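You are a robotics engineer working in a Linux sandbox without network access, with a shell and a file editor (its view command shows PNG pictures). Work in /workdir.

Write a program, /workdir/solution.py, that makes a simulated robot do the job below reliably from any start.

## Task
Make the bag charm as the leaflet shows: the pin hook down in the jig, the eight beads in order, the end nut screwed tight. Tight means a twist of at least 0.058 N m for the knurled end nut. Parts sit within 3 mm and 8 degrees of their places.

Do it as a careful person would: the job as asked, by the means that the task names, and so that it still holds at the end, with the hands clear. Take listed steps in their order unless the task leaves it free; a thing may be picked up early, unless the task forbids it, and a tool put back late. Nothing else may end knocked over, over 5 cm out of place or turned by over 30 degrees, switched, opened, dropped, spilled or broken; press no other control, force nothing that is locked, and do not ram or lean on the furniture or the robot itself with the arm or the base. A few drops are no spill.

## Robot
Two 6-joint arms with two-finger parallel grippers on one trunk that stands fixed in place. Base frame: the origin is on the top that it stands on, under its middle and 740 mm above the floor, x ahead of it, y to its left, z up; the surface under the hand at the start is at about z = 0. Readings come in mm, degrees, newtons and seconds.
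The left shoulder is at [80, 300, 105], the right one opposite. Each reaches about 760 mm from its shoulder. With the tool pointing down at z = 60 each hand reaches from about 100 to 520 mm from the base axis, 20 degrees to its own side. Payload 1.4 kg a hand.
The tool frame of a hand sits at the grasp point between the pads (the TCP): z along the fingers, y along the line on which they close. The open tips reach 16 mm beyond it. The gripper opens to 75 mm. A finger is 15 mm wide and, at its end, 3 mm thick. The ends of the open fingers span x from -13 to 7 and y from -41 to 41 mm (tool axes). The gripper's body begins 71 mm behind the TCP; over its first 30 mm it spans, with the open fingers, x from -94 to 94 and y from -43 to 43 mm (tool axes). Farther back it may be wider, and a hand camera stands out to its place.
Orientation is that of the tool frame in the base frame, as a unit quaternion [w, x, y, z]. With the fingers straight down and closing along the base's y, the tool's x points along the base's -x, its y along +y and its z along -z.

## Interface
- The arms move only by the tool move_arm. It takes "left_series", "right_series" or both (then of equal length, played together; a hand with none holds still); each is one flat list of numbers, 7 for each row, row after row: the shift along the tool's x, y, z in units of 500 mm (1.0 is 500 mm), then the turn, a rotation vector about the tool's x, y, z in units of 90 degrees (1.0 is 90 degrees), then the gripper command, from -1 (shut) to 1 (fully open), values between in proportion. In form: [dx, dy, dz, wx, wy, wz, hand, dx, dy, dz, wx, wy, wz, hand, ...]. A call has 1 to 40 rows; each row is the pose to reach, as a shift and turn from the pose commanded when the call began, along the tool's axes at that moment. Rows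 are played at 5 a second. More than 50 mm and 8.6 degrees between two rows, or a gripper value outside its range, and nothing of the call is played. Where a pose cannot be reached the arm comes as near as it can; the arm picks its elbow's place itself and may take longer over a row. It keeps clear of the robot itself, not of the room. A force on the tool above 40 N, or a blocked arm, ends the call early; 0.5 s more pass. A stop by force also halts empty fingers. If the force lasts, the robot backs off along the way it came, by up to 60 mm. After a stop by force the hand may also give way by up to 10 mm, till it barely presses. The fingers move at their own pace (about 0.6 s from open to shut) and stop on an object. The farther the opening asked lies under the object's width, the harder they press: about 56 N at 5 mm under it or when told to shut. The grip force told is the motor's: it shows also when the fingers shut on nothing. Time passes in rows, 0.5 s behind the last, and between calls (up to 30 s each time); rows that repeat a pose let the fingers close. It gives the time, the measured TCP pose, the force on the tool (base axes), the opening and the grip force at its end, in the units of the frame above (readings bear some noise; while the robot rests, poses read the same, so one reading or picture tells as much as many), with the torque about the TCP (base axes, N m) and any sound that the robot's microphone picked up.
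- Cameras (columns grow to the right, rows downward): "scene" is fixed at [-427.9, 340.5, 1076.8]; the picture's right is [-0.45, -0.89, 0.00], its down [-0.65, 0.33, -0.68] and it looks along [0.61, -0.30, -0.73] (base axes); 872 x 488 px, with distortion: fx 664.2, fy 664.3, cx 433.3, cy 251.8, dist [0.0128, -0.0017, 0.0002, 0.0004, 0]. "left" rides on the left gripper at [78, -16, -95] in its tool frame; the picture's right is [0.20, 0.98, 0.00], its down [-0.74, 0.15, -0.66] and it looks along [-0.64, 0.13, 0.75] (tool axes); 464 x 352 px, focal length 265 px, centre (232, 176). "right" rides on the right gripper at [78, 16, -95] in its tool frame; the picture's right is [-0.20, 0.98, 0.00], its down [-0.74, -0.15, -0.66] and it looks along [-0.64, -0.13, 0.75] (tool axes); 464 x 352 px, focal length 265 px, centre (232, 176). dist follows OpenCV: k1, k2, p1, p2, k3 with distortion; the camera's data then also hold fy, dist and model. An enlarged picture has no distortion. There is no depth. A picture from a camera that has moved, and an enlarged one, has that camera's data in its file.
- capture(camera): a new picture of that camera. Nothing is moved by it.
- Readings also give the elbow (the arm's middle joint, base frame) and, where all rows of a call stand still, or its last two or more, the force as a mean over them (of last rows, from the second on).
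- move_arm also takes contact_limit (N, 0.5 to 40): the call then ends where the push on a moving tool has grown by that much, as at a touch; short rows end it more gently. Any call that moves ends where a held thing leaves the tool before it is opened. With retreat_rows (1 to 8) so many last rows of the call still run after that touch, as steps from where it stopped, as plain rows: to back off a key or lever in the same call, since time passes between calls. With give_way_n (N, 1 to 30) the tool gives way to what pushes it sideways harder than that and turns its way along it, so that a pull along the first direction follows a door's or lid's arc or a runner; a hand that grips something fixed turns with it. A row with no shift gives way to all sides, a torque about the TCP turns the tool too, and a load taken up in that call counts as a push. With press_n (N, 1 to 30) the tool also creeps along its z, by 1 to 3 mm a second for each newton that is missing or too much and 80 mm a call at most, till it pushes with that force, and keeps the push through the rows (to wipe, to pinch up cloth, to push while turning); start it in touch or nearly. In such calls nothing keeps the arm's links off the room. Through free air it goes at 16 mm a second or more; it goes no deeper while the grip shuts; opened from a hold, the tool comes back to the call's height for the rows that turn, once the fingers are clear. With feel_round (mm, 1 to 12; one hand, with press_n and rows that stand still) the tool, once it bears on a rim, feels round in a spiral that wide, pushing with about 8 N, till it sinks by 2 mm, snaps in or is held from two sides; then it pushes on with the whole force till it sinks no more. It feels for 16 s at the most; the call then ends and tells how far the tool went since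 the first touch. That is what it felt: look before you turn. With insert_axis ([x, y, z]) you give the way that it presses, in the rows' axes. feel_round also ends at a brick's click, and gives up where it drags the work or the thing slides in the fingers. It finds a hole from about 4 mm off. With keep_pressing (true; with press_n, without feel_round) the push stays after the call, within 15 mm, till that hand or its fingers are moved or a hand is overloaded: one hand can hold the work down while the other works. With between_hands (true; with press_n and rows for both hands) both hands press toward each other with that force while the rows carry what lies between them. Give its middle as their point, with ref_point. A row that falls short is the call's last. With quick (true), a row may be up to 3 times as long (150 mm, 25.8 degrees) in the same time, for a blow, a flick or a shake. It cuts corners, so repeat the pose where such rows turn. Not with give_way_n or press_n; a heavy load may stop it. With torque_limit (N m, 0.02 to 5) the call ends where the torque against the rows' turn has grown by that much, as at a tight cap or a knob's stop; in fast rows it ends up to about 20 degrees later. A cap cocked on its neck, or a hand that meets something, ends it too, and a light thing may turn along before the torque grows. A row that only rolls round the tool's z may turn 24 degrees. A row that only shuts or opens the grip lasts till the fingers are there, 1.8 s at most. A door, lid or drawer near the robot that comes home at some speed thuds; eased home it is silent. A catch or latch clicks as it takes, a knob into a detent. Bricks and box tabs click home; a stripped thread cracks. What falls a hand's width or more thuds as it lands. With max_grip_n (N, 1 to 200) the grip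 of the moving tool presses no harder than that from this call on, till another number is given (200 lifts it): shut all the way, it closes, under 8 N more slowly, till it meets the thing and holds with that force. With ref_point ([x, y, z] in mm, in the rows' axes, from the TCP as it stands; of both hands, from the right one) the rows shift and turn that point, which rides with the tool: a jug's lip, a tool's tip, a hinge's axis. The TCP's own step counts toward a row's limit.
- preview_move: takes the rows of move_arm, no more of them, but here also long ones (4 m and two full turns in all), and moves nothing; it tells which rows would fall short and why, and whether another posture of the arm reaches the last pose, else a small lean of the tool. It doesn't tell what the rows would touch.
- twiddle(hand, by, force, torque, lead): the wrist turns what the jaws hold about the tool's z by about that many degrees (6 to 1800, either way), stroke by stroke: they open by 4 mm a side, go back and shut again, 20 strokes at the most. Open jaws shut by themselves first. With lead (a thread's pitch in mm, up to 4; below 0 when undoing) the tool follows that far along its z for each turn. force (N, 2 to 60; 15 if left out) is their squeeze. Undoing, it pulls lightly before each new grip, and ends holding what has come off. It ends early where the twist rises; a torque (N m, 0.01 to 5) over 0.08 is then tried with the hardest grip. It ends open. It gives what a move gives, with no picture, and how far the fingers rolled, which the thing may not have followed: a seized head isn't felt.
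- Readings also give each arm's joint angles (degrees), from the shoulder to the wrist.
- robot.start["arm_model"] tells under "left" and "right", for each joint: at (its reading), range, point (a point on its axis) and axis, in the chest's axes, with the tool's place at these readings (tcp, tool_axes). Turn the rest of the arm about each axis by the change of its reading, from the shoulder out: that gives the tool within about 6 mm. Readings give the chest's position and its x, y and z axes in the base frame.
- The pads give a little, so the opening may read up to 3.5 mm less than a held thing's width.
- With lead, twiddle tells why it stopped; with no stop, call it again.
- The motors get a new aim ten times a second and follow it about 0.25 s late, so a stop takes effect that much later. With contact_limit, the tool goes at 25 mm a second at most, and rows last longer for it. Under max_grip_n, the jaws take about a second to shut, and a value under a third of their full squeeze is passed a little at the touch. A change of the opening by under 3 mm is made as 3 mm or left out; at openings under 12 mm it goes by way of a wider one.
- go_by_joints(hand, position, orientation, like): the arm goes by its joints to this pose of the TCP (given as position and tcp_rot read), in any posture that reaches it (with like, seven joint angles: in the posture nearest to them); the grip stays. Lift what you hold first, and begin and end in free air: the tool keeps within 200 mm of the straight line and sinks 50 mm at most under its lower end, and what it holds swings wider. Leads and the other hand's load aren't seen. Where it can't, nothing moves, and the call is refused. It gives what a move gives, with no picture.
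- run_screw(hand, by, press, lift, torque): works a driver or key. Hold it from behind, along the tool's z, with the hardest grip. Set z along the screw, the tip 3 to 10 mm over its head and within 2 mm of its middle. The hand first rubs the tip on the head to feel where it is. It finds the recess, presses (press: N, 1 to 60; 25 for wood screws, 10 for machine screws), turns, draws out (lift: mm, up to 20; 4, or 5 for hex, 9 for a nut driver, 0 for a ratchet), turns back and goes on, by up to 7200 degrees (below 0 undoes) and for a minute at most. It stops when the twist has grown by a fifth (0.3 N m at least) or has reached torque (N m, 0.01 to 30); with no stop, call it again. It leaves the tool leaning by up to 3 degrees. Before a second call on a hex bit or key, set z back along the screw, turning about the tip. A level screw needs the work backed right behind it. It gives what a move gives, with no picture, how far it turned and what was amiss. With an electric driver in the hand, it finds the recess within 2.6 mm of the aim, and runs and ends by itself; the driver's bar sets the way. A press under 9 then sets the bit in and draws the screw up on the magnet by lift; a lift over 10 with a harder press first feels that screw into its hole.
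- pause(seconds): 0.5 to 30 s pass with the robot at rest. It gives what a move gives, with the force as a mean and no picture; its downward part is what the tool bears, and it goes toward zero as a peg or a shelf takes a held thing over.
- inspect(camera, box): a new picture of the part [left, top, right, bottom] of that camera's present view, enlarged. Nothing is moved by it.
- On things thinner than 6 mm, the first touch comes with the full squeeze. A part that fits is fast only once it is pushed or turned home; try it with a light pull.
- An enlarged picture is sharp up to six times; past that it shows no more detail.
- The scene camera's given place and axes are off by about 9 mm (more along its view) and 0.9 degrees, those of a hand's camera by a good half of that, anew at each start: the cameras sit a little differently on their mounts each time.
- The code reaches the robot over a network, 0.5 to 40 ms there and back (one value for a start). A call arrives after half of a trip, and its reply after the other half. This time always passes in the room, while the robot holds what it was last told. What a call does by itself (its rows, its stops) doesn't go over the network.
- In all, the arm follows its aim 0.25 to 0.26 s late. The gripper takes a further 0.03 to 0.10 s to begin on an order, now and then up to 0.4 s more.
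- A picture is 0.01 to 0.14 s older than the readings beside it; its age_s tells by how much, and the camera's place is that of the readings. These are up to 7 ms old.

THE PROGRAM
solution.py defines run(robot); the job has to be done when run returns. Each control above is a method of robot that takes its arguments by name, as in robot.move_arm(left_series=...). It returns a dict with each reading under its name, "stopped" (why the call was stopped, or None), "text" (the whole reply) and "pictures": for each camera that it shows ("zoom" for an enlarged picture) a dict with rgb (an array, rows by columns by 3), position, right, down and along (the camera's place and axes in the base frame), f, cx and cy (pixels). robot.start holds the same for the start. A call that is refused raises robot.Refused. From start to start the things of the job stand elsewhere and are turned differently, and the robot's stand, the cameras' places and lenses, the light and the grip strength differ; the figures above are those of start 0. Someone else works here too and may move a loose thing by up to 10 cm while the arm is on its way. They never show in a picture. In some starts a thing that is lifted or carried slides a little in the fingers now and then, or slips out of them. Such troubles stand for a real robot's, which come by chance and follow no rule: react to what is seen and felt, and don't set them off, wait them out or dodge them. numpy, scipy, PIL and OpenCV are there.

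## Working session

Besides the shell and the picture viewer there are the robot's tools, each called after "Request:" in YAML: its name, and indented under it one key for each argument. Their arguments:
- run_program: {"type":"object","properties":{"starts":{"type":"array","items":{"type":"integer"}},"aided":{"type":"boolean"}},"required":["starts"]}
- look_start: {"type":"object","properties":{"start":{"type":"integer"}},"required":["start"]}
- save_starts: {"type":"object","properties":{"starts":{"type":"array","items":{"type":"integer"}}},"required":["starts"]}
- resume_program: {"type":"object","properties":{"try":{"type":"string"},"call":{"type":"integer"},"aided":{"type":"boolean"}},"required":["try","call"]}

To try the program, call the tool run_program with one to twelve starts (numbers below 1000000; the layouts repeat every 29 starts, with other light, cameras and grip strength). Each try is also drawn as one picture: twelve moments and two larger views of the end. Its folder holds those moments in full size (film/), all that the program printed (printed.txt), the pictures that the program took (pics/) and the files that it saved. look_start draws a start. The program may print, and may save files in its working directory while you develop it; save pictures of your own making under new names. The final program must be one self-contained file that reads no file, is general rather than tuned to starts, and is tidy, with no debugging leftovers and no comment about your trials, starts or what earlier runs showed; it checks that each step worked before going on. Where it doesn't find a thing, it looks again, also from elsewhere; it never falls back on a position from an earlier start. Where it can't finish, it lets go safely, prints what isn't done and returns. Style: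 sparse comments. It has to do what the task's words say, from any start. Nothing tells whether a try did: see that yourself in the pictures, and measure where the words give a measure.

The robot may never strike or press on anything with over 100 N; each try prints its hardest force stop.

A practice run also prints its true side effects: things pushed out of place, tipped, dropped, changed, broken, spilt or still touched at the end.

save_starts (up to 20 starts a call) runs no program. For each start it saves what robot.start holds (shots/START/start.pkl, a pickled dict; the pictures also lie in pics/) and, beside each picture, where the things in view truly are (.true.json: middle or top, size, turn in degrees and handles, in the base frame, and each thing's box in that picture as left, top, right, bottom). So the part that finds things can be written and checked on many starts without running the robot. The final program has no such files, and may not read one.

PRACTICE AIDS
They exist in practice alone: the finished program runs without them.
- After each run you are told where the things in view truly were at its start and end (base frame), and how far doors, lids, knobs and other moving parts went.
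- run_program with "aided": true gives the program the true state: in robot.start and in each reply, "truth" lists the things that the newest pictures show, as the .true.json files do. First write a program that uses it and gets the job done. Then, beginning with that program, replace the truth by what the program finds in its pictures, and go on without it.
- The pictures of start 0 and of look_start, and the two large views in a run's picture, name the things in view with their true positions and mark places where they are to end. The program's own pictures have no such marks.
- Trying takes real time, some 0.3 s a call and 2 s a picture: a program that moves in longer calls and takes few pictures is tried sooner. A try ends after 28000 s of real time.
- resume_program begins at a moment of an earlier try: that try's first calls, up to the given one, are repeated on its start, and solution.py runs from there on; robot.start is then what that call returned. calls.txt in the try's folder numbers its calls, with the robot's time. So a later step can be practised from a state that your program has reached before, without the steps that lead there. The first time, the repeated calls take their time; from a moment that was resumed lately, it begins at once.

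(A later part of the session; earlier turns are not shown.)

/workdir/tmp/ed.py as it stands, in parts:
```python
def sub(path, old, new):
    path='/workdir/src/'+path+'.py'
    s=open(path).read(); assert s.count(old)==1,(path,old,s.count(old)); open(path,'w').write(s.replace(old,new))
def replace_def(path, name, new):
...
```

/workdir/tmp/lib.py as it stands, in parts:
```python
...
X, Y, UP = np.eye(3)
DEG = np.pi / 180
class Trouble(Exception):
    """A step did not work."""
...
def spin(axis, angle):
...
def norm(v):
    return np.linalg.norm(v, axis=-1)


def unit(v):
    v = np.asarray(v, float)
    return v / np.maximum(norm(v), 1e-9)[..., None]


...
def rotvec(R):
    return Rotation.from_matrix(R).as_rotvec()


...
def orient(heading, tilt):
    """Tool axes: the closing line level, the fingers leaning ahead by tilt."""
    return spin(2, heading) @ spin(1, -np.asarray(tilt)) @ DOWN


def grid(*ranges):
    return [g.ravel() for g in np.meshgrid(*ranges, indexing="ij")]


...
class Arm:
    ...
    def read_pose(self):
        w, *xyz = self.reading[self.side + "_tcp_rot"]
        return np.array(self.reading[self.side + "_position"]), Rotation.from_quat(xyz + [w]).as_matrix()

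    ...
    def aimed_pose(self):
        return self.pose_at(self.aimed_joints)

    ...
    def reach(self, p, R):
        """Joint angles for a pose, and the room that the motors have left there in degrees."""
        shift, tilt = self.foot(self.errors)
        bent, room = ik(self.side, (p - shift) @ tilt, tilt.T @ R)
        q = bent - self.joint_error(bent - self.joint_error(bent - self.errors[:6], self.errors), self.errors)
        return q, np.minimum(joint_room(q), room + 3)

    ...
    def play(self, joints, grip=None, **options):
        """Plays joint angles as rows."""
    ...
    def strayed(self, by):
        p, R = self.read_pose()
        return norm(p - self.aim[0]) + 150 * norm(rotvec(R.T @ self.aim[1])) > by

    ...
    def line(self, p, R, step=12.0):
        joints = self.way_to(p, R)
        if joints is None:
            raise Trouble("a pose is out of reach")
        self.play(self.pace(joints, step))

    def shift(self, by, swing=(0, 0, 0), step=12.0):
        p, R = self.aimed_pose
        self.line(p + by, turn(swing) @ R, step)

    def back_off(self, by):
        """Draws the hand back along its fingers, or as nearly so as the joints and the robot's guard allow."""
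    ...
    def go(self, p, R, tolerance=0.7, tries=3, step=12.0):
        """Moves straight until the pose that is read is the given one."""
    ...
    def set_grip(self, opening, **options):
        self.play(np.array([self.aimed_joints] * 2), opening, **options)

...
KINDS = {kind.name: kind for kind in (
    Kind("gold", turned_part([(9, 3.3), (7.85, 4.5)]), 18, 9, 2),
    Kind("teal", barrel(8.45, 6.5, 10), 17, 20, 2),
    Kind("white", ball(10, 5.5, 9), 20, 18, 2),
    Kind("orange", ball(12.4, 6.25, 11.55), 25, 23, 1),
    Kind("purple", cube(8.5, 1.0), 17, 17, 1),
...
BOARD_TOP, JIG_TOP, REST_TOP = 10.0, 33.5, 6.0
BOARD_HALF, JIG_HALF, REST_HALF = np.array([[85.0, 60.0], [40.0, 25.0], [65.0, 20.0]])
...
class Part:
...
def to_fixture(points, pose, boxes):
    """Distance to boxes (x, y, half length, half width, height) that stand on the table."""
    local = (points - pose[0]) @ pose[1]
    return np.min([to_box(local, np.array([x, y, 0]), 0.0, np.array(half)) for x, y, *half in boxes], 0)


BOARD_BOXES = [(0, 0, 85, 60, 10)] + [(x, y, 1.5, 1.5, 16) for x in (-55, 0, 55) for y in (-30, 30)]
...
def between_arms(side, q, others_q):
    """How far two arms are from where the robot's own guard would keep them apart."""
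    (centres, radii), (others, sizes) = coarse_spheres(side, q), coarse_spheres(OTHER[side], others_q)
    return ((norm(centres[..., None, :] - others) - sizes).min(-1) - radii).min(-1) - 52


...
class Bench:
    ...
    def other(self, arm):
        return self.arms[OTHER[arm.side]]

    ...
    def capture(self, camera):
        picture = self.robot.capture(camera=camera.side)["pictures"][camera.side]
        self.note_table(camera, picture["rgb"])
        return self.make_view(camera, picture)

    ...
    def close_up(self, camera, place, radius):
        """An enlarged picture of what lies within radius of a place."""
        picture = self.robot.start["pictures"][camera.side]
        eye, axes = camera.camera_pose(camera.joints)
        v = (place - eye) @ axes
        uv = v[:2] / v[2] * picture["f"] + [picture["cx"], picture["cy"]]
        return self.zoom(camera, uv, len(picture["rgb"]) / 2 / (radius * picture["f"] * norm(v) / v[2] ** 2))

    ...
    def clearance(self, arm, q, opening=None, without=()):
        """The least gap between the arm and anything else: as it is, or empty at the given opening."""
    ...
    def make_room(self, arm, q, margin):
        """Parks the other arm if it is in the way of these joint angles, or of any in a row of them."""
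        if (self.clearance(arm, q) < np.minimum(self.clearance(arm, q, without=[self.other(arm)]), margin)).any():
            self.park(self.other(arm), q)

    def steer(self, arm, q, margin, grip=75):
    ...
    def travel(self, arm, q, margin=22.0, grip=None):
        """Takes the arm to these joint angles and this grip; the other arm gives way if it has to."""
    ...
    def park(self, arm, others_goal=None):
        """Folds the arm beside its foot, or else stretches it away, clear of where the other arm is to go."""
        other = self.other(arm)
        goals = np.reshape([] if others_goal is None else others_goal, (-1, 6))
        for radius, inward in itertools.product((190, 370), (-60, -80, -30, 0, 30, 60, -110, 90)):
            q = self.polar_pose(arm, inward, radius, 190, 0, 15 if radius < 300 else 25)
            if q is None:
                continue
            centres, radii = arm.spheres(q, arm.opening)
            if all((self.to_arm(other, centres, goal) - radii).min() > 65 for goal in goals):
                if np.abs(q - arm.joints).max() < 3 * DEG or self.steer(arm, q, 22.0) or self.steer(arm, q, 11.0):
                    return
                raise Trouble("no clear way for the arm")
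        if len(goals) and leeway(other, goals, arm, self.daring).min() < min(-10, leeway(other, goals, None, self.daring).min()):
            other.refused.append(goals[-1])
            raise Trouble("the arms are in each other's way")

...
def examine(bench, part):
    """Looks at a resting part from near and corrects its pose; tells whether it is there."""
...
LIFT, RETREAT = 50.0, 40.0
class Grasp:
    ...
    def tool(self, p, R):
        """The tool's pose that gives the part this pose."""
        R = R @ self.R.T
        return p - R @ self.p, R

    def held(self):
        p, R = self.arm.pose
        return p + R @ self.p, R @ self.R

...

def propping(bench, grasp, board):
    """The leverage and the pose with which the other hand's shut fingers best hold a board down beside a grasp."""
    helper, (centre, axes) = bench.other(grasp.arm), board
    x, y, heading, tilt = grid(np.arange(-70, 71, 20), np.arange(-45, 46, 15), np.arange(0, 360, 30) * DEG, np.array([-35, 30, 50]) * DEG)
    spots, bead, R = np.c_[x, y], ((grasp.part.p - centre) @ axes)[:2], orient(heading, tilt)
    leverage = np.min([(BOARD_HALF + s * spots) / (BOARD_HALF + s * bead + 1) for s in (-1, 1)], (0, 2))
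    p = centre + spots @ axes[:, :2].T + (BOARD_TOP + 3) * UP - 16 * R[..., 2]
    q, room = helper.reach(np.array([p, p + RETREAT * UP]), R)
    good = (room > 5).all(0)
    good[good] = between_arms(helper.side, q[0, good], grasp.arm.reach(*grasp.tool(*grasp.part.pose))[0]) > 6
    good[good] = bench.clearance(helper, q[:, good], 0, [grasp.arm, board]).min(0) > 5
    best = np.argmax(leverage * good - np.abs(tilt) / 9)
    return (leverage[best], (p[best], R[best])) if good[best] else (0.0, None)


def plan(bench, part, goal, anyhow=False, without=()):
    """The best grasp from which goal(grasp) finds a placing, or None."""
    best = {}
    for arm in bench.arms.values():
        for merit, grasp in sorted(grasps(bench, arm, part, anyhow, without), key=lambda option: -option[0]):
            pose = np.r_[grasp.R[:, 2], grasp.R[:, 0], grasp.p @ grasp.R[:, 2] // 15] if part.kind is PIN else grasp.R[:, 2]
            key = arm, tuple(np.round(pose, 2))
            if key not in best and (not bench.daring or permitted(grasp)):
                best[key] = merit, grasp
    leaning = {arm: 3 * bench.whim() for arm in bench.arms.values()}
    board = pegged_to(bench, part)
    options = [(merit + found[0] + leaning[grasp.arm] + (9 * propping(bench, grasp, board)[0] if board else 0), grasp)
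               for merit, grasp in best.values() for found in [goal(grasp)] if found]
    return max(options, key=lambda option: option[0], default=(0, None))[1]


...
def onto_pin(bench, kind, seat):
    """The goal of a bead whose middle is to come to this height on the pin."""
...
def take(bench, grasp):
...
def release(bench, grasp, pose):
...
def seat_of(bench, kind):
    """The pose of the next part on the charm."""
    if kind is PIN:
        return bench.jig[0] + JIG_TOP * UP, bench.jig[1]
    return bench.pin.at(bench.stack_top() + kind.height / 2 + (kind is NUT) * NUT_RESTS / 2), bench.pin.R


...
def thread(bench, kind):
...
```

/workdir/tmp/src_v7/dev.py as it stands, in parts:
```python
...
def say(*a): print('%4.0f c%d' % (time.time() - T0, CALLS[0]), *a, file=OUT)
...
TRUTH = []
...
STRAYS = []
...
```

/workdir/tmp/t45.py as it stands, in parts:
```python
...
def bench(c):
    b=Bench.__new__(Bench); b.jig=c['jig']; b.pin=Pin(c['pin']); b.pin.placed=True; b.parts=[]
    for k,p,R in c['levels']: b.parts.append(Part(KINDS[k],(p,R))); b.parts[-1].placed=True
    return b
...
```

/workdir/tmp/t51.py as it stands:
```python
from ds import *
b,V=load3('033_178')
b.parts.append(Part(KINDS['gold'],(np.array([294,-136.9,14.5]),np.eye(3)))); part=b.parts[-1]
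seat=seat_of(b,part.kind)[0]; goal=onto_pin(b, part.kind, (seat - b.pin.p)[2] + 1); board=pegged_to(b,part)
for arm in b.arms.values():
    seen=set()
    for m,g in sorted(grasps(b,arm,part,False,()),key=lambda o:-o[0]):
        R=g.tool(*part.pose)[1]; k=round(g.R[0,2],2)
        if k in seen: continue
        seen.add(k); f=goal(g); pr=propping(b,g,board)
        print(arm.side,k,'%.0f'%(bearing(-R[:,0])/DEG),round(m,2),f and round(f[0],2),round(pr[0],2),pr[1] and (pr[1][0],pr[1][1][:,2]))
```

Request:
resume_program:
  try: "032_start178"
  call: 172
  aided: true

```text
start 178: the program ran to its end; ended at 206 s after 43 calls; force stops 0; side effects: bc bead7 is still touched; picture: runs/034_start178/film.png
truly, at the start (base frame, mm): charm pin middle [428.0, -34.0, 22.0], turned -2.0 degrees; gold disc bead middle [241.0, 207.0, 5.0], turned -151.0 degrees; teal barrel bead middle [405.0, 166.0, 10.0], turned 170.0 degrees; white round bead middle [203.0, 403.0, 9.0], turned 9.0 degrees; large orange bead middle [134.0, -11.0, 12.0], turned 4.0 degrees; white round bead middle [373.0, 95.0, 9.0], turned 38.0 degrees; purple cube bead middle [172.0, 104.0, 9.0], turned 148.0 degrees; teal barrel bead middle [304.0, 300.0, 20.0], turned -38.0 degrees; gold disc bead middle [291.0, -139.0, 16.0], turned -95.0 degrees; knurled end nut middle [251.0, 47.0, 8.0], turned 66.0 degrees; bead board middle [345.0, 335.0, 8.0], turned -88.0 degrees; black barrel bead middle [315.0, 334.0, 20.0], turned -88.0 degrees; green cube bead middle [373.0, 391.0, 19.0], turned -88.0 degrees; leaflet middle [614.0, 163.0, 133.0], turned -91.0 degrees; pink round bead middle [345.0, -79.0, 19.0], turned -82.0 degrees; bead board middle [316.0, -83.0, 8.0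], turned -82.0 degrees
truly, at the end (base frame, mm): charm pin middle [280.0, 150.0, 93.0], turned -90.0 degrees; gold disc bead middle [241.0, 207.0, 5.0], turned -151.0 degrees; teal barrel bead middle [405.0, 166.0, 10.0], turned 170.0 degrees; white round bead middle [203.0, 403.0, 9.0], turned 9.0 degrees; large orange bead middle [134.0, -11.0, 12.0], turned 4.0 degrees; white round bead middle [373.0, 95.0, 9.0], turned 38.0 degrees; purple cube bead middle [172.0, 104.0, 9.0], turned 148.0 degrees; teal barrel bead middle [304.0, 300.0, 20.0], turned -38.0 degrees; gold disc bead middle [287.0, -141.0, 92.0], turned -94.0 degrees; knurled end nut middle [251.0, 47.0, 8.0], turned 66.0 degrees; pink round bead middle [327.0, -79.0, 58.0], turned -70.0 degrees; bead board middle [298.0, -93.0, 56.0], turned -68.0 degrees; pin rest middle [429.0, -37.0, 13.0], turned -91.0 degrees; leaflet middle [614.0, 163.0, 133.0], turned -91.0 degrees; black barrel bead middle [315.0, 334.0, 20.0], turned -88.0 degrees; bead board middle [345.0, 335.0, 8.0], turned -88.0 degrees
```

```bash
cd /workdir; cut -c1-420 runs/034_start178/out.txt | sed -e 's/  */ /g; s/array//g'
```

```text
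 3 c174 examine(gold@[ 293.4 -137.6 15.2] z[0. 0. 1.]) -> True
 8 c174 plan(gold@[ 293.7 -136.7 14.5] z[0. 0. 1.]) -> grasp(right hp[ 1.4 0. 14.8] axis[-0.64 0. -0.77] open34)
 11 c175 before gold d [ 291. -139. 16.] y-95 t0 | bead b [316. -83. 8.] y-82 t0
 11 c175 (([ 2.01, -2.04, 1.31]), [0.9, 1.0, -0.4], 74.9) (([-1.09, 1.4 , -1.19]), [1.2, 1.9, -0.5], 74.9)
 13 c177 refit(gold@[ 293.7 -136.7 14.5] z[0. 0. 1.] (v1)) -> None
 14 c180 go right [ 285.6 -154.2 38.2] err [-0.1 -0. -0.2] F [1.0, -0.1, -0.9] open 34.1
 15 c181 refit(gold@[ 294.1 -138.2 14.5] z[0. 0. 1.] (v1,v2)) -> None
 17 c184 go right [ 289. -144.6 27. ] err [ 0.7 -0.6 -0.9] F [0.5, 1.2, 2.2] open 34.3
 18 c185 shut right 25 -> 16.6
 19 c185 (np.float64(0.4009307536032984), (([331.96, -42.08, 26.09]), ([[-0.41, -0.87, -0.29],
 [-0.71, 0.5 , -0.5 ],
 [ 0.57, 0. , -0.82]])))
 25 c186 [ 14.37 8.77 3.22 -2.26 -7.66 -12.97 -18.16 -23.2 -28.05 -32.68 -37.01 -40.97 -44.44 -47.32 -49.46]
 25 c187 every row is in reach
 27 c188 go left [332. -42.1 26.1] err [-0.1 -0.4 1.6] F [3.0, 0.8, 5.0] open 0.0
 28 c189 near gold d [ 291. -139. 16.] y-95 t0 | bead b [316. -83. 8.] y-82 t0
 28 c189 (([0.63, 0.48, 2.1 ]), [3.0, 0.8, 5.0], 0.0) (([-0.17, -0.06, -0.27]), [-0.8, 0.0, -0.2], 16.6)
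 30 c190 STRAYED left 13.7 mm 2.5 deg rows 5 [-33.89 34.07 97.49 41.32 40.22 -97.67] [-34.57 34.83 98.22 39.48 37.67 -98.35]
 30 c191 pressed gold d [ 291. -139. 15.] y-95 t0 | bead b [315. -83. 8.] y-82 t0
 30 c191 (([-0.18, 0.07, 13.56]), [3.6, 8.6, 15.0], 0.0) (([-0.17, -0.06, -0.27]), [-0.8, 0.0, -0.2], 16.6)
 32 c192 shut right 200 -> 16.4
 32 c193 hard gold d [ 291. -139. 15.] y-95 t0 | bead b [315. -83. 8.] y-82 t0
 32 c193 (([-0.18, 0.07, 13.56]), [3.6, 8.6, 15.0], 0.0) (([-0.37, -0.26, -0.37]), [0.8, -1.2, 0.9], 16.4)
 35 c195 up gold d [ 287. -144. 16.] y-95 t2 | bead b [312. -88. 8.] y-83 t0
 35 c195 (([-0.18, 0.07, 13.56]), [3.6, 8.6, 15.0], 0.0) (([-3.14, -4.84, -3.99]), [0.4, -0.1, -6.1], 16.4)
 37 c197 STRAYED right 8.5 mm 2.1 deg rows 3 [ 24.45 -15.54 144.86 19.65 -21.69 -28.48] [ 24.57 -15.96 144.7 18.38 -22.54 -28.46]
 37 c198 up gold d [ 286. -145. 19.] y-96 t2 | bead b [311. -89. 10.] y-83 t2
 37 c198 (([-0.18, 0.07, 13.56]), [3.6, 8.6, 15.0], 0.0) (([-3.93, -5.11, -5.4 ]), [-1.2, -1.1, -6.8], 16.4)
 40 c200 STRAYED right 9.8 mm 2.3 deg rows 3 [ 24.53 -16.2 144.06 21.44 -21.66 -28.48] [ 24.57 -16.54 143.85 19.81 -22.55 -28.46]
 40 c201 up gold d [ 285. -145. 24.] y-96 t3 | bead b [310. -90. 13.] y-83 t3
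 40 c201 (([-0.18, 0.07, 13.56]), [3.6, 8.6, 15.0], 0.0) (([-5.44, -5.5 , -5.89]), [-2.5, -1.2, -6.9], 16.4)
 42 c203 STRAYED right 11.0 mm 2.6 deg rows 3 [ 24.41 -16.79 143.29 22.96 -21.53 -28.44] [ 24.56 -17.08 142.99 21.22 -22.55 -28.46]
 43 c204 up gold d [ 284. -146. 28.] y-96 t3 | bead b [310. -91. 15.] y-83 t5
 43 c204 (([-0.18, 0.07, 13.56]), [3.6, 8.6, 15.0], 0.0) (([-5.74, -6.6 , -6.47]), [1.0, 0.1, -8.0], 16.4)
 45 c206 STRAYED right 12.1 mm 2.8 deg rows 3 [ 24.58 -17.21 142.53 24.35 -21.46 -28.44] [ 24.56 -17.58 142.11 22.6 -22.55 -28.47]
 45 c207 up gold d [ 283. -146. 32.] y-96 t3 | bead b [309. -92. 18.] y-83 t7
 45 c207 (([-0.18, 0.07, 13.56]), [3.6, 8.6, 15.0], 0.0) (([-6.75, -6.38, -7.56]), [0.6, -0.5, -7.6], 16.4)
 48 c209 STRAYED right 13.1 mm 3.0 deg rows 3 [ 24.61 -17.79 141.75 25.8 -21.3 -28.32] [ 24.55 -18.05 141.21 23.96 -22.55 -28.47]
 48 c210 up gold d [ 283. -147. 36.] y-96 t3 | bead b [308. -93. 20.] y-83 t8
 48 c210 (([-0.18, 0.07, 13.56]), [3.6, 8.6, 15.0], 0.0) (([-7.37, -6.98, -8.04]), [2.5, 1.6, -9.0], 16.4)
 52 c213 off gold d [ 284. -143. 40.] y-95 t2 | bead b [308. -89. 23.] y-82 t10
 52 c213 (([-0.29, -0.22, 0.23]), [0.5, 0.3, -0.6], 0.0) (([-7.37, -6.98, -8.04]), [2.5, 1.6, -9.0], 16.4)
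 55 c214 take(grasp(right hp[ 1.4 0. 14.8] axis[-0.64 0. -0.77] open34)) -> None
 56 c215 after gold d [ 287. -141. 92.] y-94 t22 | bead b [298. -93. 56.] y-68 t28
 56 c215 (([-0.29, -0.22, 0.23]), [0.5, 0.3, -0.6], 0.0) (([-3.16, -2.79, -2.15]), [-1.8, -0.9, -3.2], 16.4)
 56 c215 END rss 301.444 cpu 7.456781429
```

```bash
cd /workdir; cat > src/exp16.py <<'EOF'
def tell(b,tag):
    b.robot.capture(camera='scene')
    say(tag,' | '.join('%s %s y%.0f t%.0f'%(t['name'][:6],np.array(t['centre']),t['yaw'],t['tilt']) for t in TRUTH if t['name'].split()[0] in('gold','bead') and t['centre'][1]<0),
        *[(a.pose[0]-a.aimed_pose[0]).round(0).tolist()+a.reading[s+'_force']+[a.opening] for s,a in b.arms.items()])
STRAYS+=[0]*20
def pull_off(bench, grasp, board):
    helper, pose = bench.other(grasp.arm), propping(bench, grasp, board)[1]; arm=grasp.arm
    bench.travel(helper, helper.reach(pose[0] + RETREAT * UP, pose[1])[0], 12.0, grip=0)
    R=orient(-120*DEG,-40*DEG)@spin(2,0) if 0 else pose[1]
    tip=grasp.part.p*[1,1,0]+28*unit(np.array([0.1,1,0]))+13*UP; p=tip-16*R[:,2]
    q=helper.reach(p,R)[0]; say('between',between_arms(helper.side,q,arm.joints),bench.clearance(helper,q,0,[arm,board]))
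    helper.go(p+25*UP,R,tries=1); helper.go(p,R,tries=2); tell(bench,'near')
    helper.shift(-27 * UP, step=4.0); tell(bench,'pressed')
    arm.set_grip(0, max_grip_n=200); tell(bench,'hard')
    for k in range(5):
        arm.shift(6 * UP, step=3.0); tell(bench,'up')
    bench.close_up(arm,grasp.held()[0],40)
    p,R=arm.aimed_pose; c=p+R@grasp.p
    for a in (25,-25,25,-25,0):
        S=spin(2,a*DEG); arm.line(c+S@(p-c),S@R); tell(bench,'turned %d'%a)
    bench.close_up(arm,grasp.held()[0],40)
    raise Trouble('end')
def experiment(b):
    part=min([p for p in b.parts if p.kind.name=='gold'],key=lambda p:p.p[1]); examine(b,part)
    seat=seat_of(b,part.kind)[0]
    grasp=plan(b,part,onto_pin(b, part.kind, (seat - b.pin.p)[2] + 1))
    tell(b,'before'); take(b,grasp); tell(b,'after')
EOF
python tmp/resume.py 032_178 stand_pin1 src/full.py src/exp16.py
```

```text
032_start178 call 172
```

Request:
resume_program:
  try: "032_start178"
  call: 172
  aided: true

```text
start 178: the program ran to its end; ended at 213 s after 41 calls; force stops 0; side effects: bc board2 is still touched; bc bead7 is still touched; bc board2 does not stay where it was left; picture: runs/035_start178/film.png
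truly, at the start (base frame, mm): charm pin middle [428.0, -34.0, 22.0], turned -2.0 degrees; gold disc bead middle [241.0, 207.0, 5.0], turned -151.0 degrees; teal barrel bead middle [405.0, 166.0, 10.0], turned 170.0 degrees; white round bead middle [203.0, 403.0, 9.0], turned 9.0 degrees; large orange bead middle [134.0, -11.0, 12.0], turned 4.0 degrees; white round bead middle [373.0, 95.0, 9.0], turned 38.0 degrees; purple cube bead middle [172.0, 104.0, 9.0], turned 148.0 degrees; teal barrel bead middle [304.0, 300.0, 20.0], turned -38.0 degrees; gold disc bead middle [291.0, -139.0, 16.0], turned -95.0 degrees; knurled end nut middle [251.0, 47.0, 8.0], turned 66.0 degrees; bead board middle [345.0, 335.0, 8.0], turned -88.0 degrees; black barrel bead middle [315.0, 334.0, 20.0], turned -88.0 degrees; green cube bead middle [373.0, 391.0, 19.0], turned -88.0 degrees; leaflet middle [614.0, 163.0, 133.0], turned -91.0 degrees; pink round bead middle [345.0, -79.0, 19.0], turned -82.0 degrees; bead board middle [316.0, -83.0, 8.0], turned -82.0 degrees
truly, at the end (base frame, mm): charm pin middle [280.0, 150.0, 93.0], turned -90.0 degrees; gold disc bead middle [241.0, 207.0, 5.0], turned -151.0 degrees; teal barrel bead middle [405.0, 166.0, 10.0], turned 170.0 degrees; white round bead middle [203.0, 403.0, 9.0], turned 9.0 degrees; large orange bead middle [134.0, -11.0, 12.0], turned 4.0 degrees; white round bead middle [373.0, 95.0, 9.0], turned 38.0 degrees; purple cube bead middle [172.0, 104.0, 9.0], turned 148.0 degrees; teal barrel bead middle [304.0, 300.0, 20.0], turned -38.0 degrees; gold disc bead middle [282.0, -155.0, 33.0], turned -97.0 degrees; knurled end nut middle [251.0, 47.0, 8.0], turned 66.0 degrees; bead board middle [308.0, -101.0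, 17.0], turned -84.0 degrees; pink round bead middle [338.0, -97.0, 27.0], turned -84.0 degrees; pin rest middle [429.0, -37.0, 13.0], turned -91.0 degrees; leaflet middle [614.0, 163.0, 133.0], turned -91.0 degrees
FAILED end
```

```bash
cd /workdir; cut -c1-260 runs/035_start178/out.txt | sed -e 's/  */ /g; s/array//g' | sed -n '9,40p'
```

```text
 23 c183 between -42.34334011729892 1.564986584969878
 26 c184 go left [ 300.5 -101.4 51.1] err [-0.2 0.3 1.3] F [-0.2, 0.6, 1.0] open 0.0
 29 c186 go left [ 300.5 -101.4 26.1] err [-0.6 -1.2 2. ] F [3.8, 0.0, 4.6] open 0.0
 30 c187 near gold d [ 291. -139. 16.] y-95 t0 | bead b [315. -84. 8.] y-82 t0 [-0.0, -1.0, 5.0, 3.8, 0.0, 4.6, 0.0] [-0.0, 0.0, 0.0, 2.0, -0.4, 0.2, 16.6]
 33 c189 pressed gold d [ 291. -140. 15.] y-95 t0 | bead b [315. -84. 8.] y-82 t0 [-3.0, -0.0, 22.0, 2.8, 11.9, 31.2, 0.0] [-0.0, 0.0, 0.0, 2.0, -0.4, 0.2, 16.6]
 35 c190 shut right 200 -> 16.4
 36 c191 hard gold d [ 291. -140. 15.] y-95 t0 | bead b [315. -84. 8.] y-82 t0 [-3.0, -0.0, 22.0, 2.8, 11.9, 31.2, 0.0] [-0.0, -0.0, 0.0, 1.2, -0.8, 1.0, 16.4]
 39 c193 up gold d [ 290. -142. 16.] y-95 t1 | bead b [314. -86. 8.] y-82 t0 [-3.0, -0.0, 22.0, 2.8, 11.9, 31.2, 0.0] [-1.0, -3.0, -4.0, 3.9, 2.1, -10.7, 16.4]
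 41 c195 up gold d [ 288. -145. 20.] y-95 t2 | bead b [313. -90. 11.] y-82 t2 [-3.0, -0.0, 22.0, 2.8, 11.9, 31.2, 0.0] [-2.0, -6.0, -6.0, 0.2, 1.3, -13.0, 16.4]
 44 c197 up gold d [ 287. -147. 24.] y-95 t3 | bead b [312. -92. 13.] y-83 t3 [-3.0, -0.0, 22.0, 2.8, 11.9, 31.2, 0.0] [-3.0, -7.0, -8.0, 2.8, 1.9, -14.5, 16.4]
 47 c199 up gold d [ 285. -150. 28.] y-96 t3 | bead b [310. -95. 15.] y-83 t4 [-3.0, -0.0, 22.0, 2.8, 11.9, 31.2, 0.0] [-5.0, -9.0, -10.0, 2.3, 1.0, -14.0, 16.4]
 50 c201 up gold d [ 283. -152. 32.] y-96 t4 | bead b [309. -97. 17.] y-83 t5 [-3.0, -0.0, 22.0, 2.8, 11.9, 31.2, 0.0] [-7.0, -11.0, -11.0, 2.6, 1.3, -14.5, 16.4]
 54 c204 turned 25 gold d [ 283. -154. 33.] y-71 t5 | bead b [309. -99. 18.] y-83 t6 [-3.0, -0.0, 22.0, 2.8, 11.9, 31.2, 0.0] [-6.0, -14.0, -10.0, -5.1, -0.5, -14.4, 16.4]
 58 c206 turned -25 gold d [ 283. -152. 33.] y-121 t4 | bead b [308. -99. 18.] y-84 t6 [-3.0, -0.0, 22.0, 2.8, 11.9, 31.2, 0.0] [-8.0, -11.0, -10.0, 4.8, 0.7, -10.6, 16.4]
 63 c208 turned 25 gold d [ 282. -156. 33.] y-72 t5 | bead b [ 309. -100. 18.] y-83 t5 [-3.0, -0.0, 22.0, 2.8, 11.9, 31.2, 0.0] [-7.0, -15.0, -10.0, -3.2, -2.2, -10.9, 16.4]
 68 c210 turned -25 gold d [ 283. -153. 33.] y-122 t4 | bead b [ 308. -100. 18.] y-84 t6 [-3.0, -0.0, 22.0, 2.8, 11.9, 31.2, 0.0] [-9.0, -11.0, -10.0, 7.9, 2.1, -9.4, 16.4]
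 71 c212 turned 0 gold d [ 282. -155. 33.] y-97 t5 | bead b [ 308. -101. 17.] y-84 t6 [-3.0, -0.0, 22.0, 2.8, 11.9, 31.2, 0.0] [-8.0, -14.0, -10.0, -1.9, -2.9, -9.0, 16.4]
 71 c213 take(grasp(right hp[ 1.4 0. 14.8] axis[-0.64 0. -0.77] open34)) TROUBLE end
 71 c213 Traceback (most recent call last):
 File "solution.py", line 3001, in run
 try: globals().get('experiment',finish)(b)
 ~~~~~~~~~~~~~~~~~~~~~~~~~~~~~~~~~~^^^
 File "solution.py", line 3031, in experiment
 tell(b,'before'); take(b,grasp); tell(b,'after')
 ~~~~^^^^^^^^^
 File "solution.py", line 2915, in traced
 try: r = fn(*a, **k); say(pad + head, '->', brief(r)); return r
 ~~^^^^^^^^^
 File "solution.py", line 2218, in take
 pull_off(bench, grasp, board)
 ~~~~~~~~^^^^^^^^^^^^^^^^^^^^^
 File "solution.py", line 3026, in pull_off
```

```bash
cd /workdir; python - <<'EOF'
s=open('src/exp16.py').read()
a=s.index("    helper.shift(-27"); b=s.index("    raise Trouble('end')")
s=s[:a]+'''    helper.shift(-32 * UP, step=4.0); tell(bench,'pressed')
    arm.set_grip(0, max_grip_n=200)
    arm.shift(14 * UP, step=3.0); tell(bench,'up')
    bench.close_up(arm,grasp.held()[0],25)
    p,R=arm.aimed_pose; c=p+R@grasp.p
    for k in range(12):
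        S=spin(2,np.r_[7.5:30:7.5,30:-45:-7.5,-45:1:7.5]*DEG); arm.play(arm.reach(c+S@(p-c),S@R)[0]); tell(bench,'turned')
        if k%2: bench.close_up(arm,grasp.held()[0],25)
        if not arm.strayed(5): break
'''+s[b:]
open('src/exp16.py','w').write(s)
EOF
python tmp/resume.py 032_178 stand_pin1 src/full.py src/exp16.py
```

```text
032_start178 call 172
```

Request:
resume_program:
  try: "032_start178"
  call: 172
  aided: true

```text
start 178: the program ran to its end; ended at 195 s after 16 calls; force stops 1, the hardest at 40 N; side effects: bc bead7 is still touched; bc board2 is still touched; picture: runs/036_start178/film.png
truly, at the start (base frame, mm): charm pin middle [428.0, -34.0, 22.0], turned -2.0 degrees; gold disc bead middle [241.0, 207.0, 5.0], turned -151.0 degrees; teal barrel bead middle [405.0, 166.0, 10.0], turned 170.0 degrees; white round bead middle [203.0, 403.0, 9.0], turned 9.0 degrees; large orange bead middle [134.0, -11.0, 12.0], turned 4.0 degrees; white round bead middle [373.0, 95.0, 9.0], turned 38.0 degrees; purple cube bead middle [172.0, 104.0, 9.0], turned 148.0 degrees; teal barrel bead middle [304.0, 300.0, 20.0], turned -38.0 degrees; gold disc bead middle [291.0, -139.0, 16.0], turned -95.0 degrees; knurled end nut middle [251.0, 47.0, 8.0], turned 66.0 degrees; bead board middle [345.0, 335.0, 8.0], turned -88.0 degrees; black barrel bead middle [315.0, 334.0, 20.0], turned -88.0 degrees; green cube bead middle [373.0, 391.0, 19.0], turned -88.0 degrees; leaflet middle [614.0, 163.0, 133.0], turned -91.0 degrees; pink round bead middle [345.0, -79.0, 19.0], turned -82.0 degrees; bead board middle [316.0, -83.0, 8.0], turned -82.0 degrees
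truly, at the end (base frame, mm): charm pin middle [280.0, 150.0, 93.0], turned -90.0 degrees; gold disc bead middle [241.0, 207.0, 5.0], turned -151.0 degrees; teal barrel bead middle [405.0, 166.0, 10.0], turned 170.0 degrees; white round bead middle [203.0, 403.0, 9.0], turned 9.0 degrees; large orange bead middle [134.0, -11.0, 12.0], turned 4.0 degrees; white round bead middle [373.0, 95.0, 9.0], turned 38.0 degrees; purple cube bead middle [172.0, 104.0, 9.0], turned 148.0 degrees; teal barrel bead middle [304.0, 300.0, 20.0], turned -38.0 degrees; gold disc bead middle [291.0, -139.0, 15.0], turned -95.0 degrees; knurled end nut middle [251.0, 47.0, 8.0], turned 66.0 degrees; bead board middle [315.0, -84.0, 8.0], turned -82.0 degrees; pink round bead middle [345.0, -79.0, 19.0], turned -82.0 degrees; pin rest middle [429.0, -37.0, 13.0], turned -91.0 degrees; leaflet middle [614.0, 163.0, 133.0], turned -91.0 degrees; black barrel bead middle [315.0, 334.0, 20.0], turned -88.0 degrees; bead board middle [345.0, 335.0, 8.0], turned -88.0 degrees
FAILED stopped in row 10 (left hand): the force on the tool passed its limit at 40 N (the readings are from after the stop); the commanded pose is now the measured one
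```

```bash
cd /workdir; cut -c1-260 runs/036_start178/out.txt | sed -e 's/  */ /g; s/array//g' | sed -n '12,30p'; python tmp/show.py w340 036_178 3-10
```

```text
 27 c187 near gold d [ 291. -139. 16.] y-95 t0 | bead b [315. -83. 8.] y-82 t0 [-1.0, -1.0, 5.0, -3.7, 4.3, 2.9, 0.0] [-1.0, -0.0, 1.0, 0.5, -0.7, 0.2, 16.6]
 30 c188 TEXT move_arm stops so far: 1, the hardest at 40 N | stopped in row 10 (left hand): the force on the tool passed its limit at 40 N (the readings are from after the stop); the commanded pose is now the measured one
 30 c188 take(grasp(right hp[ 1.4 0. 14.8] axis[-0.64 0. -0.77] open34)) TROUBLE stopped in row 10 (left hand): the force on the tool passed its limit at 40 N (the readings are from after the stop); the commanded pose is now the measured one
 30 c188 Traceback (most recent call last):
 File "solution.py", line 3001, in run
 try: globals().get('experiment',finish)(b)
 ~~~~~~~~~~~~~~~~~~~~~~~~~~~~~~~~~~^^^
 File "solution.py", line 3031, in experiment
 tell(b,'before'); take(b,grasp); tell(b,'after')
 ~~~~^^^^^^^^^
 File "solution.py", line 2915, in traced
 try: r = fn(*a, **k); say(pad + head, '->', brief(r)); return r
 ~~^^^^^^^^^
 File "solution.py", line 2218, in take
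 pull_off(bench, grasp, board)
 ~~~~~~~~^^^^^^^^^^^^^^^^^^^^^
 File "solution.py", line 3017, in pull_off
 helper.shift(-32 * UP, step=4.0); tell(bench,'pressed')
 ~~~~~~~~~~~~^^^^^^^^^^^^^^^^^^^^Traceback (most recent call last):
  File "/workdir/tmp/show.py", line 21, in <module>
    cv2.imwrite('/workdir/tmp/o.png',montage(ims,min(len(ims),1380//w)))
                                     ~~~~~~~^^^^^^^^^^^^^^^^^^^^^^^^^^^
  File "/workdir/tmp/show.py", line 11, in montage
    while len(ims)%cols: ims.append(ims[0]*0)
          ~~~~~~~~^~~~~
ZeroDivisionError: integer modulo by zero
```

View /workdir/tmp/o.png

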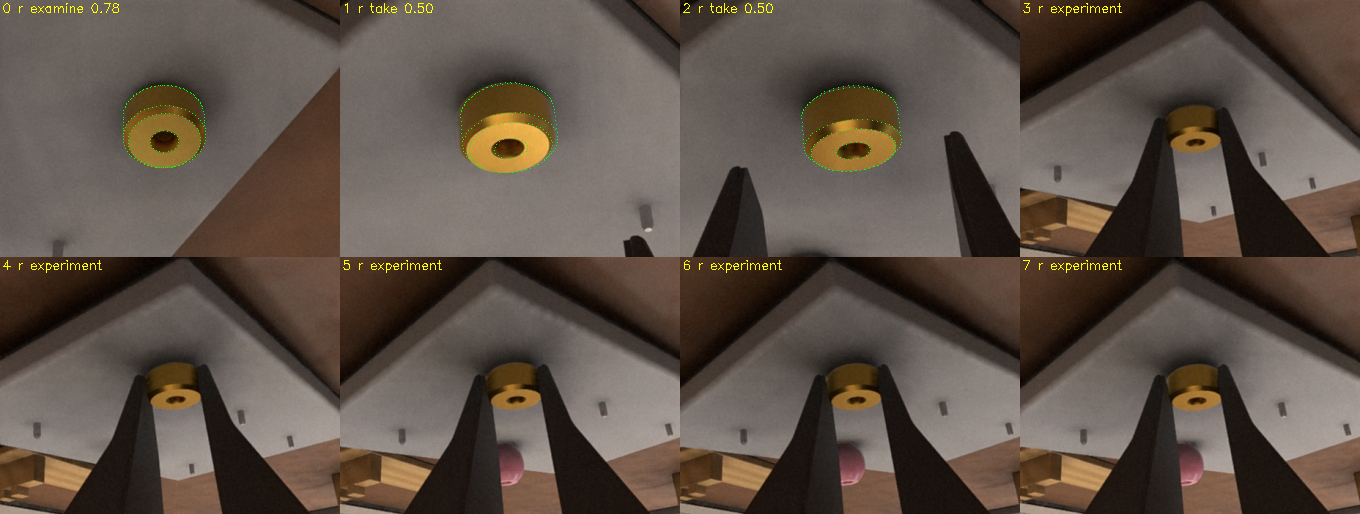

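```bash
cd /workdir; sed -i 's/helper.shift(-32 \* UP/helper.shift(-24 * UP/' src/exp16.py; python tmp/resume.py 032_178 stand_pin1 src/full.py src/exp16.py
```

```text
032_start178 call 172
```

Request:
resume_program:
  try: "032_start178"
  call: 172
  aided: true

```text
start 178: the program ran to its end; ended at 254 s after 53 calls; force stops 0; side effects: bc bead7 is still touched; bc board2 is still touched; picture: runs/037_start178/film.png
truly, at the start (base frame, mm): charm pin middle [428.0, -34.0, 22.0], turned -2.0 degrees; gold disc bead middle [241.0, 207.0, 5.0], turned -151.0 degrees; teal barrel bead middle [405.0, 166.0, 10.0], turned 170.0 degrees; white round bead middle [203.0, 403.0, 9.0], turned 9.0 degrees; large orange bead middle [134.0, -11.0, 12.0], turned 4.0 degrees; white round bead middle [373.0, 95.0, 9.0], turned 38.0 degrees; purple cube bead middle [172.0, 104.0, 9.0], turned 148.0 degrees; teal barrel bead middle [304.0, 300.0, 20.0], turned -38.0 degrees; gold disc bead middle [291.0, -139.0, 16.0], turned -95.0 degrees; knurled end nut middle [251.0, 47.0, 8.0], turned 66.0 degrees; bead board middle [345.0, 335.0, 8.0], turned -88.0 degrees; black barrel bead middle [315.0, 334.0, 20.0], turned -88.0 degrees; green cube bead middle [373.0, 391.0, 19.0], turned -88.0 degrees; leaflet middle [614.0, 163.0, 133.0], turned -91.0 degrees; pink round bead middle [345.0, -79.0, 19.0], turned -82.0 degrees; bead board middle [316.0, -83.0, 8.0], turned -82.0 degrees
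truly, at the end (base frame, mm): charm pin middle [280.0, 150.0, 93.0], turned -90.0 degrees; gold disc bead middle [241.0, 207.0, 5.0], turned -151.0 degrees; teal barrel bead middle [405.0, 166.0, 10.0], turned 170.0 degrees; white round bead middle [203.0, 403.0, 9.0], turned 9.0 degrees; large orange bead middle [134.0, -11.0, 12.0], turned 4.0 degrees; white round bead middle [373.0, 95.0, 9.0], turned 38.0 degrees; purple cube bead middle [172.0, 104.0, 9.0], turned 148.0 degrees; teal barrel bead middle [304.0, 300.0, 20.0], turned -38.0 degrees; gold disc bead middle [284.0, -147.0, 23.0], turned -98.0 degrees; knurled end nut middle [251.0, 47.0, 8.0], turned 66.0 degrees; bead board middle [312.0, -94.0, 10.0], turned -85.0 degrees; pink round bead middle [342.0, -91.0, 21.0], turned -85.0 degrees; pin rest middle [429.0, -37.0, 13.0], turned -91.0 degrees; leaflet middle [614.0, 163.0, 133.0], turned -91.0 degrees; black barrel bead middle [315.0, 334.0, 20.0], turned -88.0 degrees
FAILED end
```

```bash
cd /workdir; cut -c1-260 runs/037_start178/out.txt | sed -e 's/  */ /g; s/array//g' | sed -n '12,30p'; python tmp/show.py w340 037_178 3-10
```

```text
 31 c189 near gold d [ 291. -139. 16.] y-95 t0 | bead b [315. -83. 8.] y-82 t0 [-1.0, -2.0, 5.0, 1.1, -0.7, 3.1, 0.0] [-0.0, -0.0, 1.0, -0.5, 0.5, 0.2, 16.6]
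 35 c191 pressed gold d [ 291. -139. 16.] y-95 t0 | bead b [315. -84. 8.] y-82 t0 [-3.0, -1.0, 22.0, 1.2, 12.1, 26.7, 0.0] [-0.0, -0.0, 1.0, -0.5, 0.5, 0.2, 16.6]
 37 c192 shut right 200 -> 16.4
 41 c194 up gold d [ 288. -145. 22.] y-96 t2 | bead b [313. -90. 12.] y-83 t2 [-3.0, -1.0, 22.0, 1.2, 12.1, 26.7, 0.0] [-3.0, -6.0, -6.0, 4.1, 2.3, -11.8, 16.4]
 51 c197 turned gold d [ 286. -147. 22.] y-97 t2 | bead b [312. -92. 12.] y-83 t2 [-3.0, -1.0, 22.0, 1.2, 12.1, 26.7, 0.0] [-4.0, -8.0, -6.0, 0.7, 0.0, -11.1, 16.4]
 60 c199 turned gold d [ 286. -148. 22.] y-97 t2 | bead b [312. -93. 11.] y-83 t2 [-3.0, -1.0, 22.0, 1.2, 12.1, 26.7, 0.0] [-5.0, -8.0, -6.0, 0.3, 0.8, -7.4, 16.4]
 69 c202 turned gold d [ 284. -148. 22.] y-97 t1 | bead b [311. -93. 11.] y-84 t2 [-3.0, -1.0, 22.0, 1.2, 12.1, 26.7, 0.0] [-6.0, -8.0, -6.0, -3.6, -1.4, -5.9, 16.4]
 77 c204 turned gold d [ 284. -148. 21.] y-97 t1 | bead b [311. -94. 11.] y-85 t2 [-3.0, -1.0, 22.0, 1.2, 12.1, 26.7, 0.0] [-7.0, -8.0, -6.0, -0.1, -0.7, -5.8, 16.4]
 86 c207 turned gold d [ 284. -148. 21.] y-97 t1 | bead b [311. -94. 10.] y-85 t2 [-3.0, -1.0, 22.0, 1.2, 12.1, 26.7, 0.0] [-7.0, -8.0, -7.0, -2.5, -1.0, -3.9, 16.4]
 94 c209 turned gold d [ 284. -148. 21.] y-98 t1 | bead b [311. -94. 10.] y-85 t2 [-3.0, -1.0, 22.0, 1.2, 12.1, 26.7, 0.0] [-7.0, -8.0, -6.0, 1.6, -0.9, -2.8, 16.4]
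 103 c212 turned gold d [ 284. -148. 22.] y-98 t1 | bead b [311. -94. 10.] y-85 t2 [-3.0, -1.0, 22.0, 1.2, 12.1, 26.7, 0.0] [-7.0, -8.0, -6.0, -2.6, -0.9, -4.0, 16.4]
 111 c214 turned gold d [ 284. -148. 23.] y-98 t1 | bead b [311. -94. 11.] y-85 t2 [-3.0, -1.0, 22.0, 1.2, 12.1, 26.7, 0.0] [-7.0, -8.0, -5.0, -1.6, -0.5, -4.3, 16.4]
 119 c217 turned gold d [ 284. -148. 22.] y-98 t1 | bead b [312. -94. 10.] y-85 t2 [-3.0, -1.0, 22.0, 1.2, 12.1, 26.7, 0.0] [-6.0, -8.0, -6.0, -3.1, -1.7, -4.5, 16.4]
 128 c219 turned gold d [ 284. -148. 23.] y-98 t1 | bead b [312. -94. 10.] y-85 t2 [-3.0, -1.0, 22.0, 1.2, 12.1, 26.7, 0.0] [-6.0, -8.0, -5.0, -1.4, -2.0, -3.1, 16.4]
 136 c222 turned gold d [ 284. -148. 21.] y-98 t1 | bead b [312. -94. 10.] y-85 t1 [-3.0, -1.0, 22.0, 1.2, 12.1, 26.7, 0.0] [-6.0, -7.0, -7.0, 0.0, -0.9, -3.0, 16.4]
 144 c224 turned gold d [ 284. -147. 23.] y-98 t1 | bead b [312. -94. 10.] y-85 t2 [-3.0, -1.0, 22.0, 1.2, 12.1, 26.7, 0.0] [-6.0, -8.0, -5.0, -4.8, -0.4, -5.2, 16.4]
 144 c225 take(grasp(right hp[ 1.4 0. 14.8] axis[-0.64 0. -0.77] open34)) TROUBLE end
 144 c225 Traceback (most recent call last):
 File "solution.py", line 3001, in run
```

View /workdir/tmp/o.png

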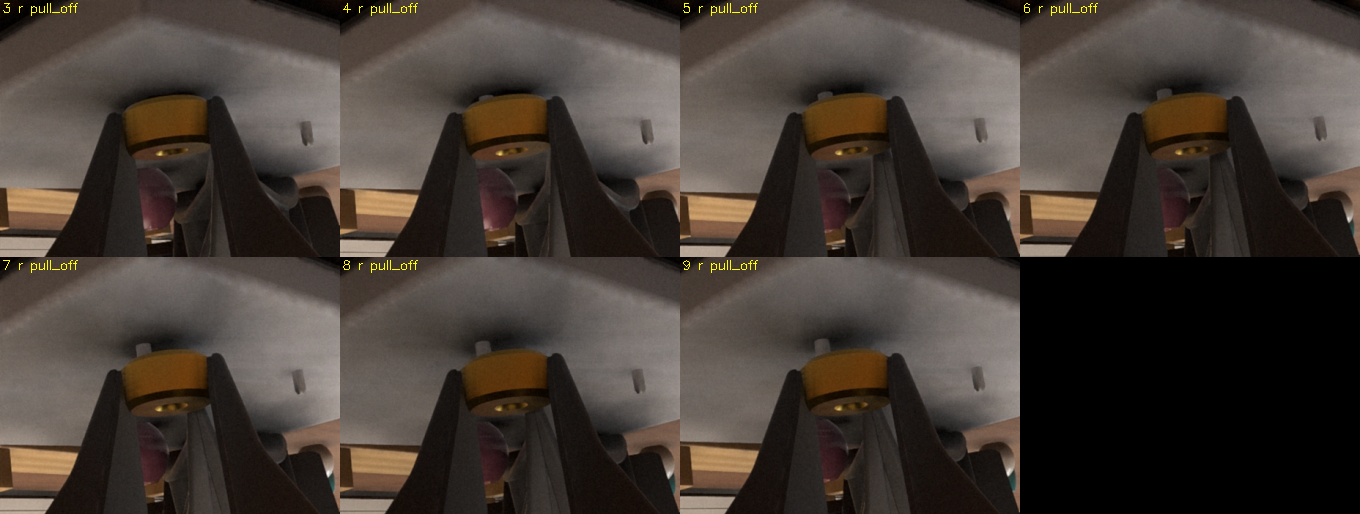

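```bash
cd /workdir; PYTHONPATH=tmp python - <<'EOF'
from ed import *
replace_def('plan','propping','''def propping(bench, grasp, board):
    """The merit and the pose of the other hand's shut fingers where they best hold a board down beside a grasp."""
    helper, (centre, axes), bead = bench.other(grasp.arm), board, grasp.part.p * [1, 1, 0]
    side, heading, tilt = grid(*[np.arange(0, 360, 20) * DEG] * 2, np.array([-35, 30, 45]) * DEG)
    spots, R = bead + 30 * spin(2, side) @ X, orient(heading, tilt)
    p = spots + (BOARD_TOP + 3) * UP - 16 * R[..., 2]
    q, room = helper.reach(np.array([p, p - 45 * R[..., 2], p - 90 * R[..., 2]]), R)
    inside = (BOARD_HALF - np.abs((spots - centre) @ axes)[:, :2]).min(1)
    good = (room > 5).all(0) & (inside > 8) & (to_fixture(spots, board, BOARD_BOXES[1:]) > 12)
    good[good] = bench.clearance(helper, q[:, good], 0, [grasp.arm, grasp.part, board]).min(0) > 3
    apart = np.full(len(p), -99.0)
    apart[good] = between_arms(helper.side, q[:, good], grasp.arm.reach(*grasp.tool(*grasp.part.pose))[0]).mean(0)
    merit = np.minimum(apart, 10) / 10 + inside / 40
    best = merit.argmax()
    return merit[best], (p[best], R[best]) if apart[best] > -25 else None
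''')
sub('plan','(9 * propping(bench, grasp, board)[0] if board else 0)','(propping(bench, grasp, board)[0] if board else 0)')
replace_def('job','pull_off','''def pull_off(bench, grasp, board):
    """Twists a held bead off its peg under a steady pull while the other hand holds the board down."""
    arm, helper, prop = grasp.arm, bench.other(grasp.arm), propping(bench, grasp, board)[1]
    if prop is None:
        raise Trouble("the board cannot be held down")
    (p, R), (place, axes) = prop, grasp.held()
    bench.travel(helper, helper.reach(p - 90 * R[:, 2], R)[0], 12.0, grip=0)
    helper.go(p, R, tries=2)
    helper.shift(-21 * UP, step=4.0)
    arm.set_grip(0, max_grip_n=200)
    swings = spin(2, np.arange(-5, 6) * 7 * DEG) @ axes
    q, room = arm.reach(*grasp.tool(place + 8 * UP, swings))
    spans = ndimage.label((room > 2) & (bench.clearance(arm, q, grasp.opening, [helper, board]) > 0) | (np.arange(11) == 5))[0]
    span = np.flatnonzero(spans == spans[5])
    try:
        for rise in np.arange(14, 38, 1.5):
            arm.line(*grasp.tool(place + rise * UP, axes), step=3.0)
            arm.play(arm.reach(*grasp.tool(place + rise * UP, swings[np.r_[span[span > 5], span[::-1], span[span <= 5]]]))[0])
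            check_held(grasp)
            if rise > 17 and not arm.strayed(4.5):
                return
        raise Trouble("the bead does not come off its peg")
    except Trouble:
        arm.shift((place - grasp.held()[0] + 3 * UP) * UP, step=3.0)
        release(bench, grasp, (place, axes))
        raise
    finally:
        helper.shift(21 * UP)
        helper.back_off(90)
''')
sub('scene','''        if (self.clearance(arm, q) < np.minimum(self.clearance(arm, q, without=[self.other(arm)]), margin)).any():
            self.park(self.other(arm), q)
''','''        other = self.other(arm)
        if not len(other.load) and (self.clearance(arm, q) < np.minimum(self.clearance(arm, q, without=[other]), margin)).any():
            self.park(other, q)
''')
sub('scene','"""Parks the other arm if it is in the way of','"""Parks the other arm if it is empty and in the way of')
EOF
./build.sh tmp/lib.py; cd tmp; export OMP_NUM_THREADS=1 OPENBLAS_NUM_THREADS=1; python t51.py; cd ..
cat > src/exp16.py <<'EOF'
def tell(b,tag):
    b.robot.capture(camera='scene')
    say(tag,' | '.join('%s %s y%.0f t%.0f'%(t['name'][:6],np.array(t['centre']),t['yaw'],t['tilt']) for t in TRUTH if t['name'].split()[0] in('gold','bead') and t['centre'][1]<0),
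        *[(a.pose[0]-a.aimed_pose[0]).round(0).tolist()+a.reading[s+'_force']+[a.opening] for s,a in b.arms.items()])
STRAYS+=[0]*20
_ch=check_held
def check_held(g):
    if sys._getframe(1).f_code.co_name=='pull_off': tell(B[0],'stroke'); p,R=g.arm.read_pose(); say(norm(p - g.arm.aim[0]) + 150 * norm(rotvec(R.T @ g.arm.aim[1])))
    _ch(g)
B=[]
def experiment(b):
    B.append(b); b.parts=[p for p in b.parts if p.kind.name!='gold' or p.p[1]<0]+[Part(KINDS['black'],p.pose) for p in b.parts if p.kind.name=='gold' and p.p[1]>0]
    thread(b,KINDS['gold']); tell(b,'after')
EOF
python tmp/resume.py 032_178 stand_pin1 src/full.py src/exp16.py
```

```text
left -0.34 -90 2.46 1.2 -4.71 None
left -0.42 -110 2.38 1.47 -4.68 None
left -0.26 -60 2.34 None -4.2 None
left -0.5 -120 2.33 1.65 -4.37 None
left -0.57 -120 2.29 1.69 -3.6 None
left 0.57 50 2.27 0.07 -0.98 (array([ 273.34, -172.68,   24.31]), array([ 0.35,  0.61, -0.71]))
left 0.5 50 2.26 0.17 -2.0 (array([ 273.34, -172.68,   24.31]), array([ 0.35,  0.61, -0.71]))
left 0.42 50 2.25 0.13 -2.51 None
left -0.64 -120 2.24 1.62 -2.89 None
left 0.34 50 2.24 None -2.51 None
left 0.17 50 2.14 None -3.67 None
left 0.09 180 2.12 None -3.61 None
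left 0.26 50 2.11 None -2.92 None
right -0.09 60 2.63 None -3.94 None
right 0.0 140 2.6 None -6.36 None
right -0.17 60 2.57 None -3.8 None
right 0.09 140 2.56 None -5.74 None
right 0.34 -70 2.55 None -2.39 None
right 0.42 -80 2.52 None -1.52 (array([ 280.12, -100.08,   24.31]), array([ 0.54, -0.45, -0.71]))
right -0.26 60 2.51 None -3.85 None
right 0.17 140 2.51 None -5.24 None
right 0.5 -80 2.5 None -0.91 (array([293.55, -97.56,  24.31]), array([ 0.35, -0.61, -0.71]))
right 0.57 -80 2.47 None 0.04 (array([293.55, -97.56,  24.31]), array([ 0.35, -0.61, -0.71]))
right -0.34 60 2.46 None -3.95 None
right 0.26 140 2.45 None -5.4 None
right 0.64 -80 2.45 None 0.75 (array([307.04, -99.78,  24.31]), array([ 0.12, -0.7 , -0.71]))
right -0.42 60 2.38 None -3.69 None
right -0.5 60 2.33 None -3.08 None
right -0.57 70 2.29 -0.24 -2.34 None
right -0.64 70 2.24 0.27 -1.55 (array([293.38, -99.41,  26.11]), array([-0.29, -0.5 , -0.82]))
032_start178 call 172
```

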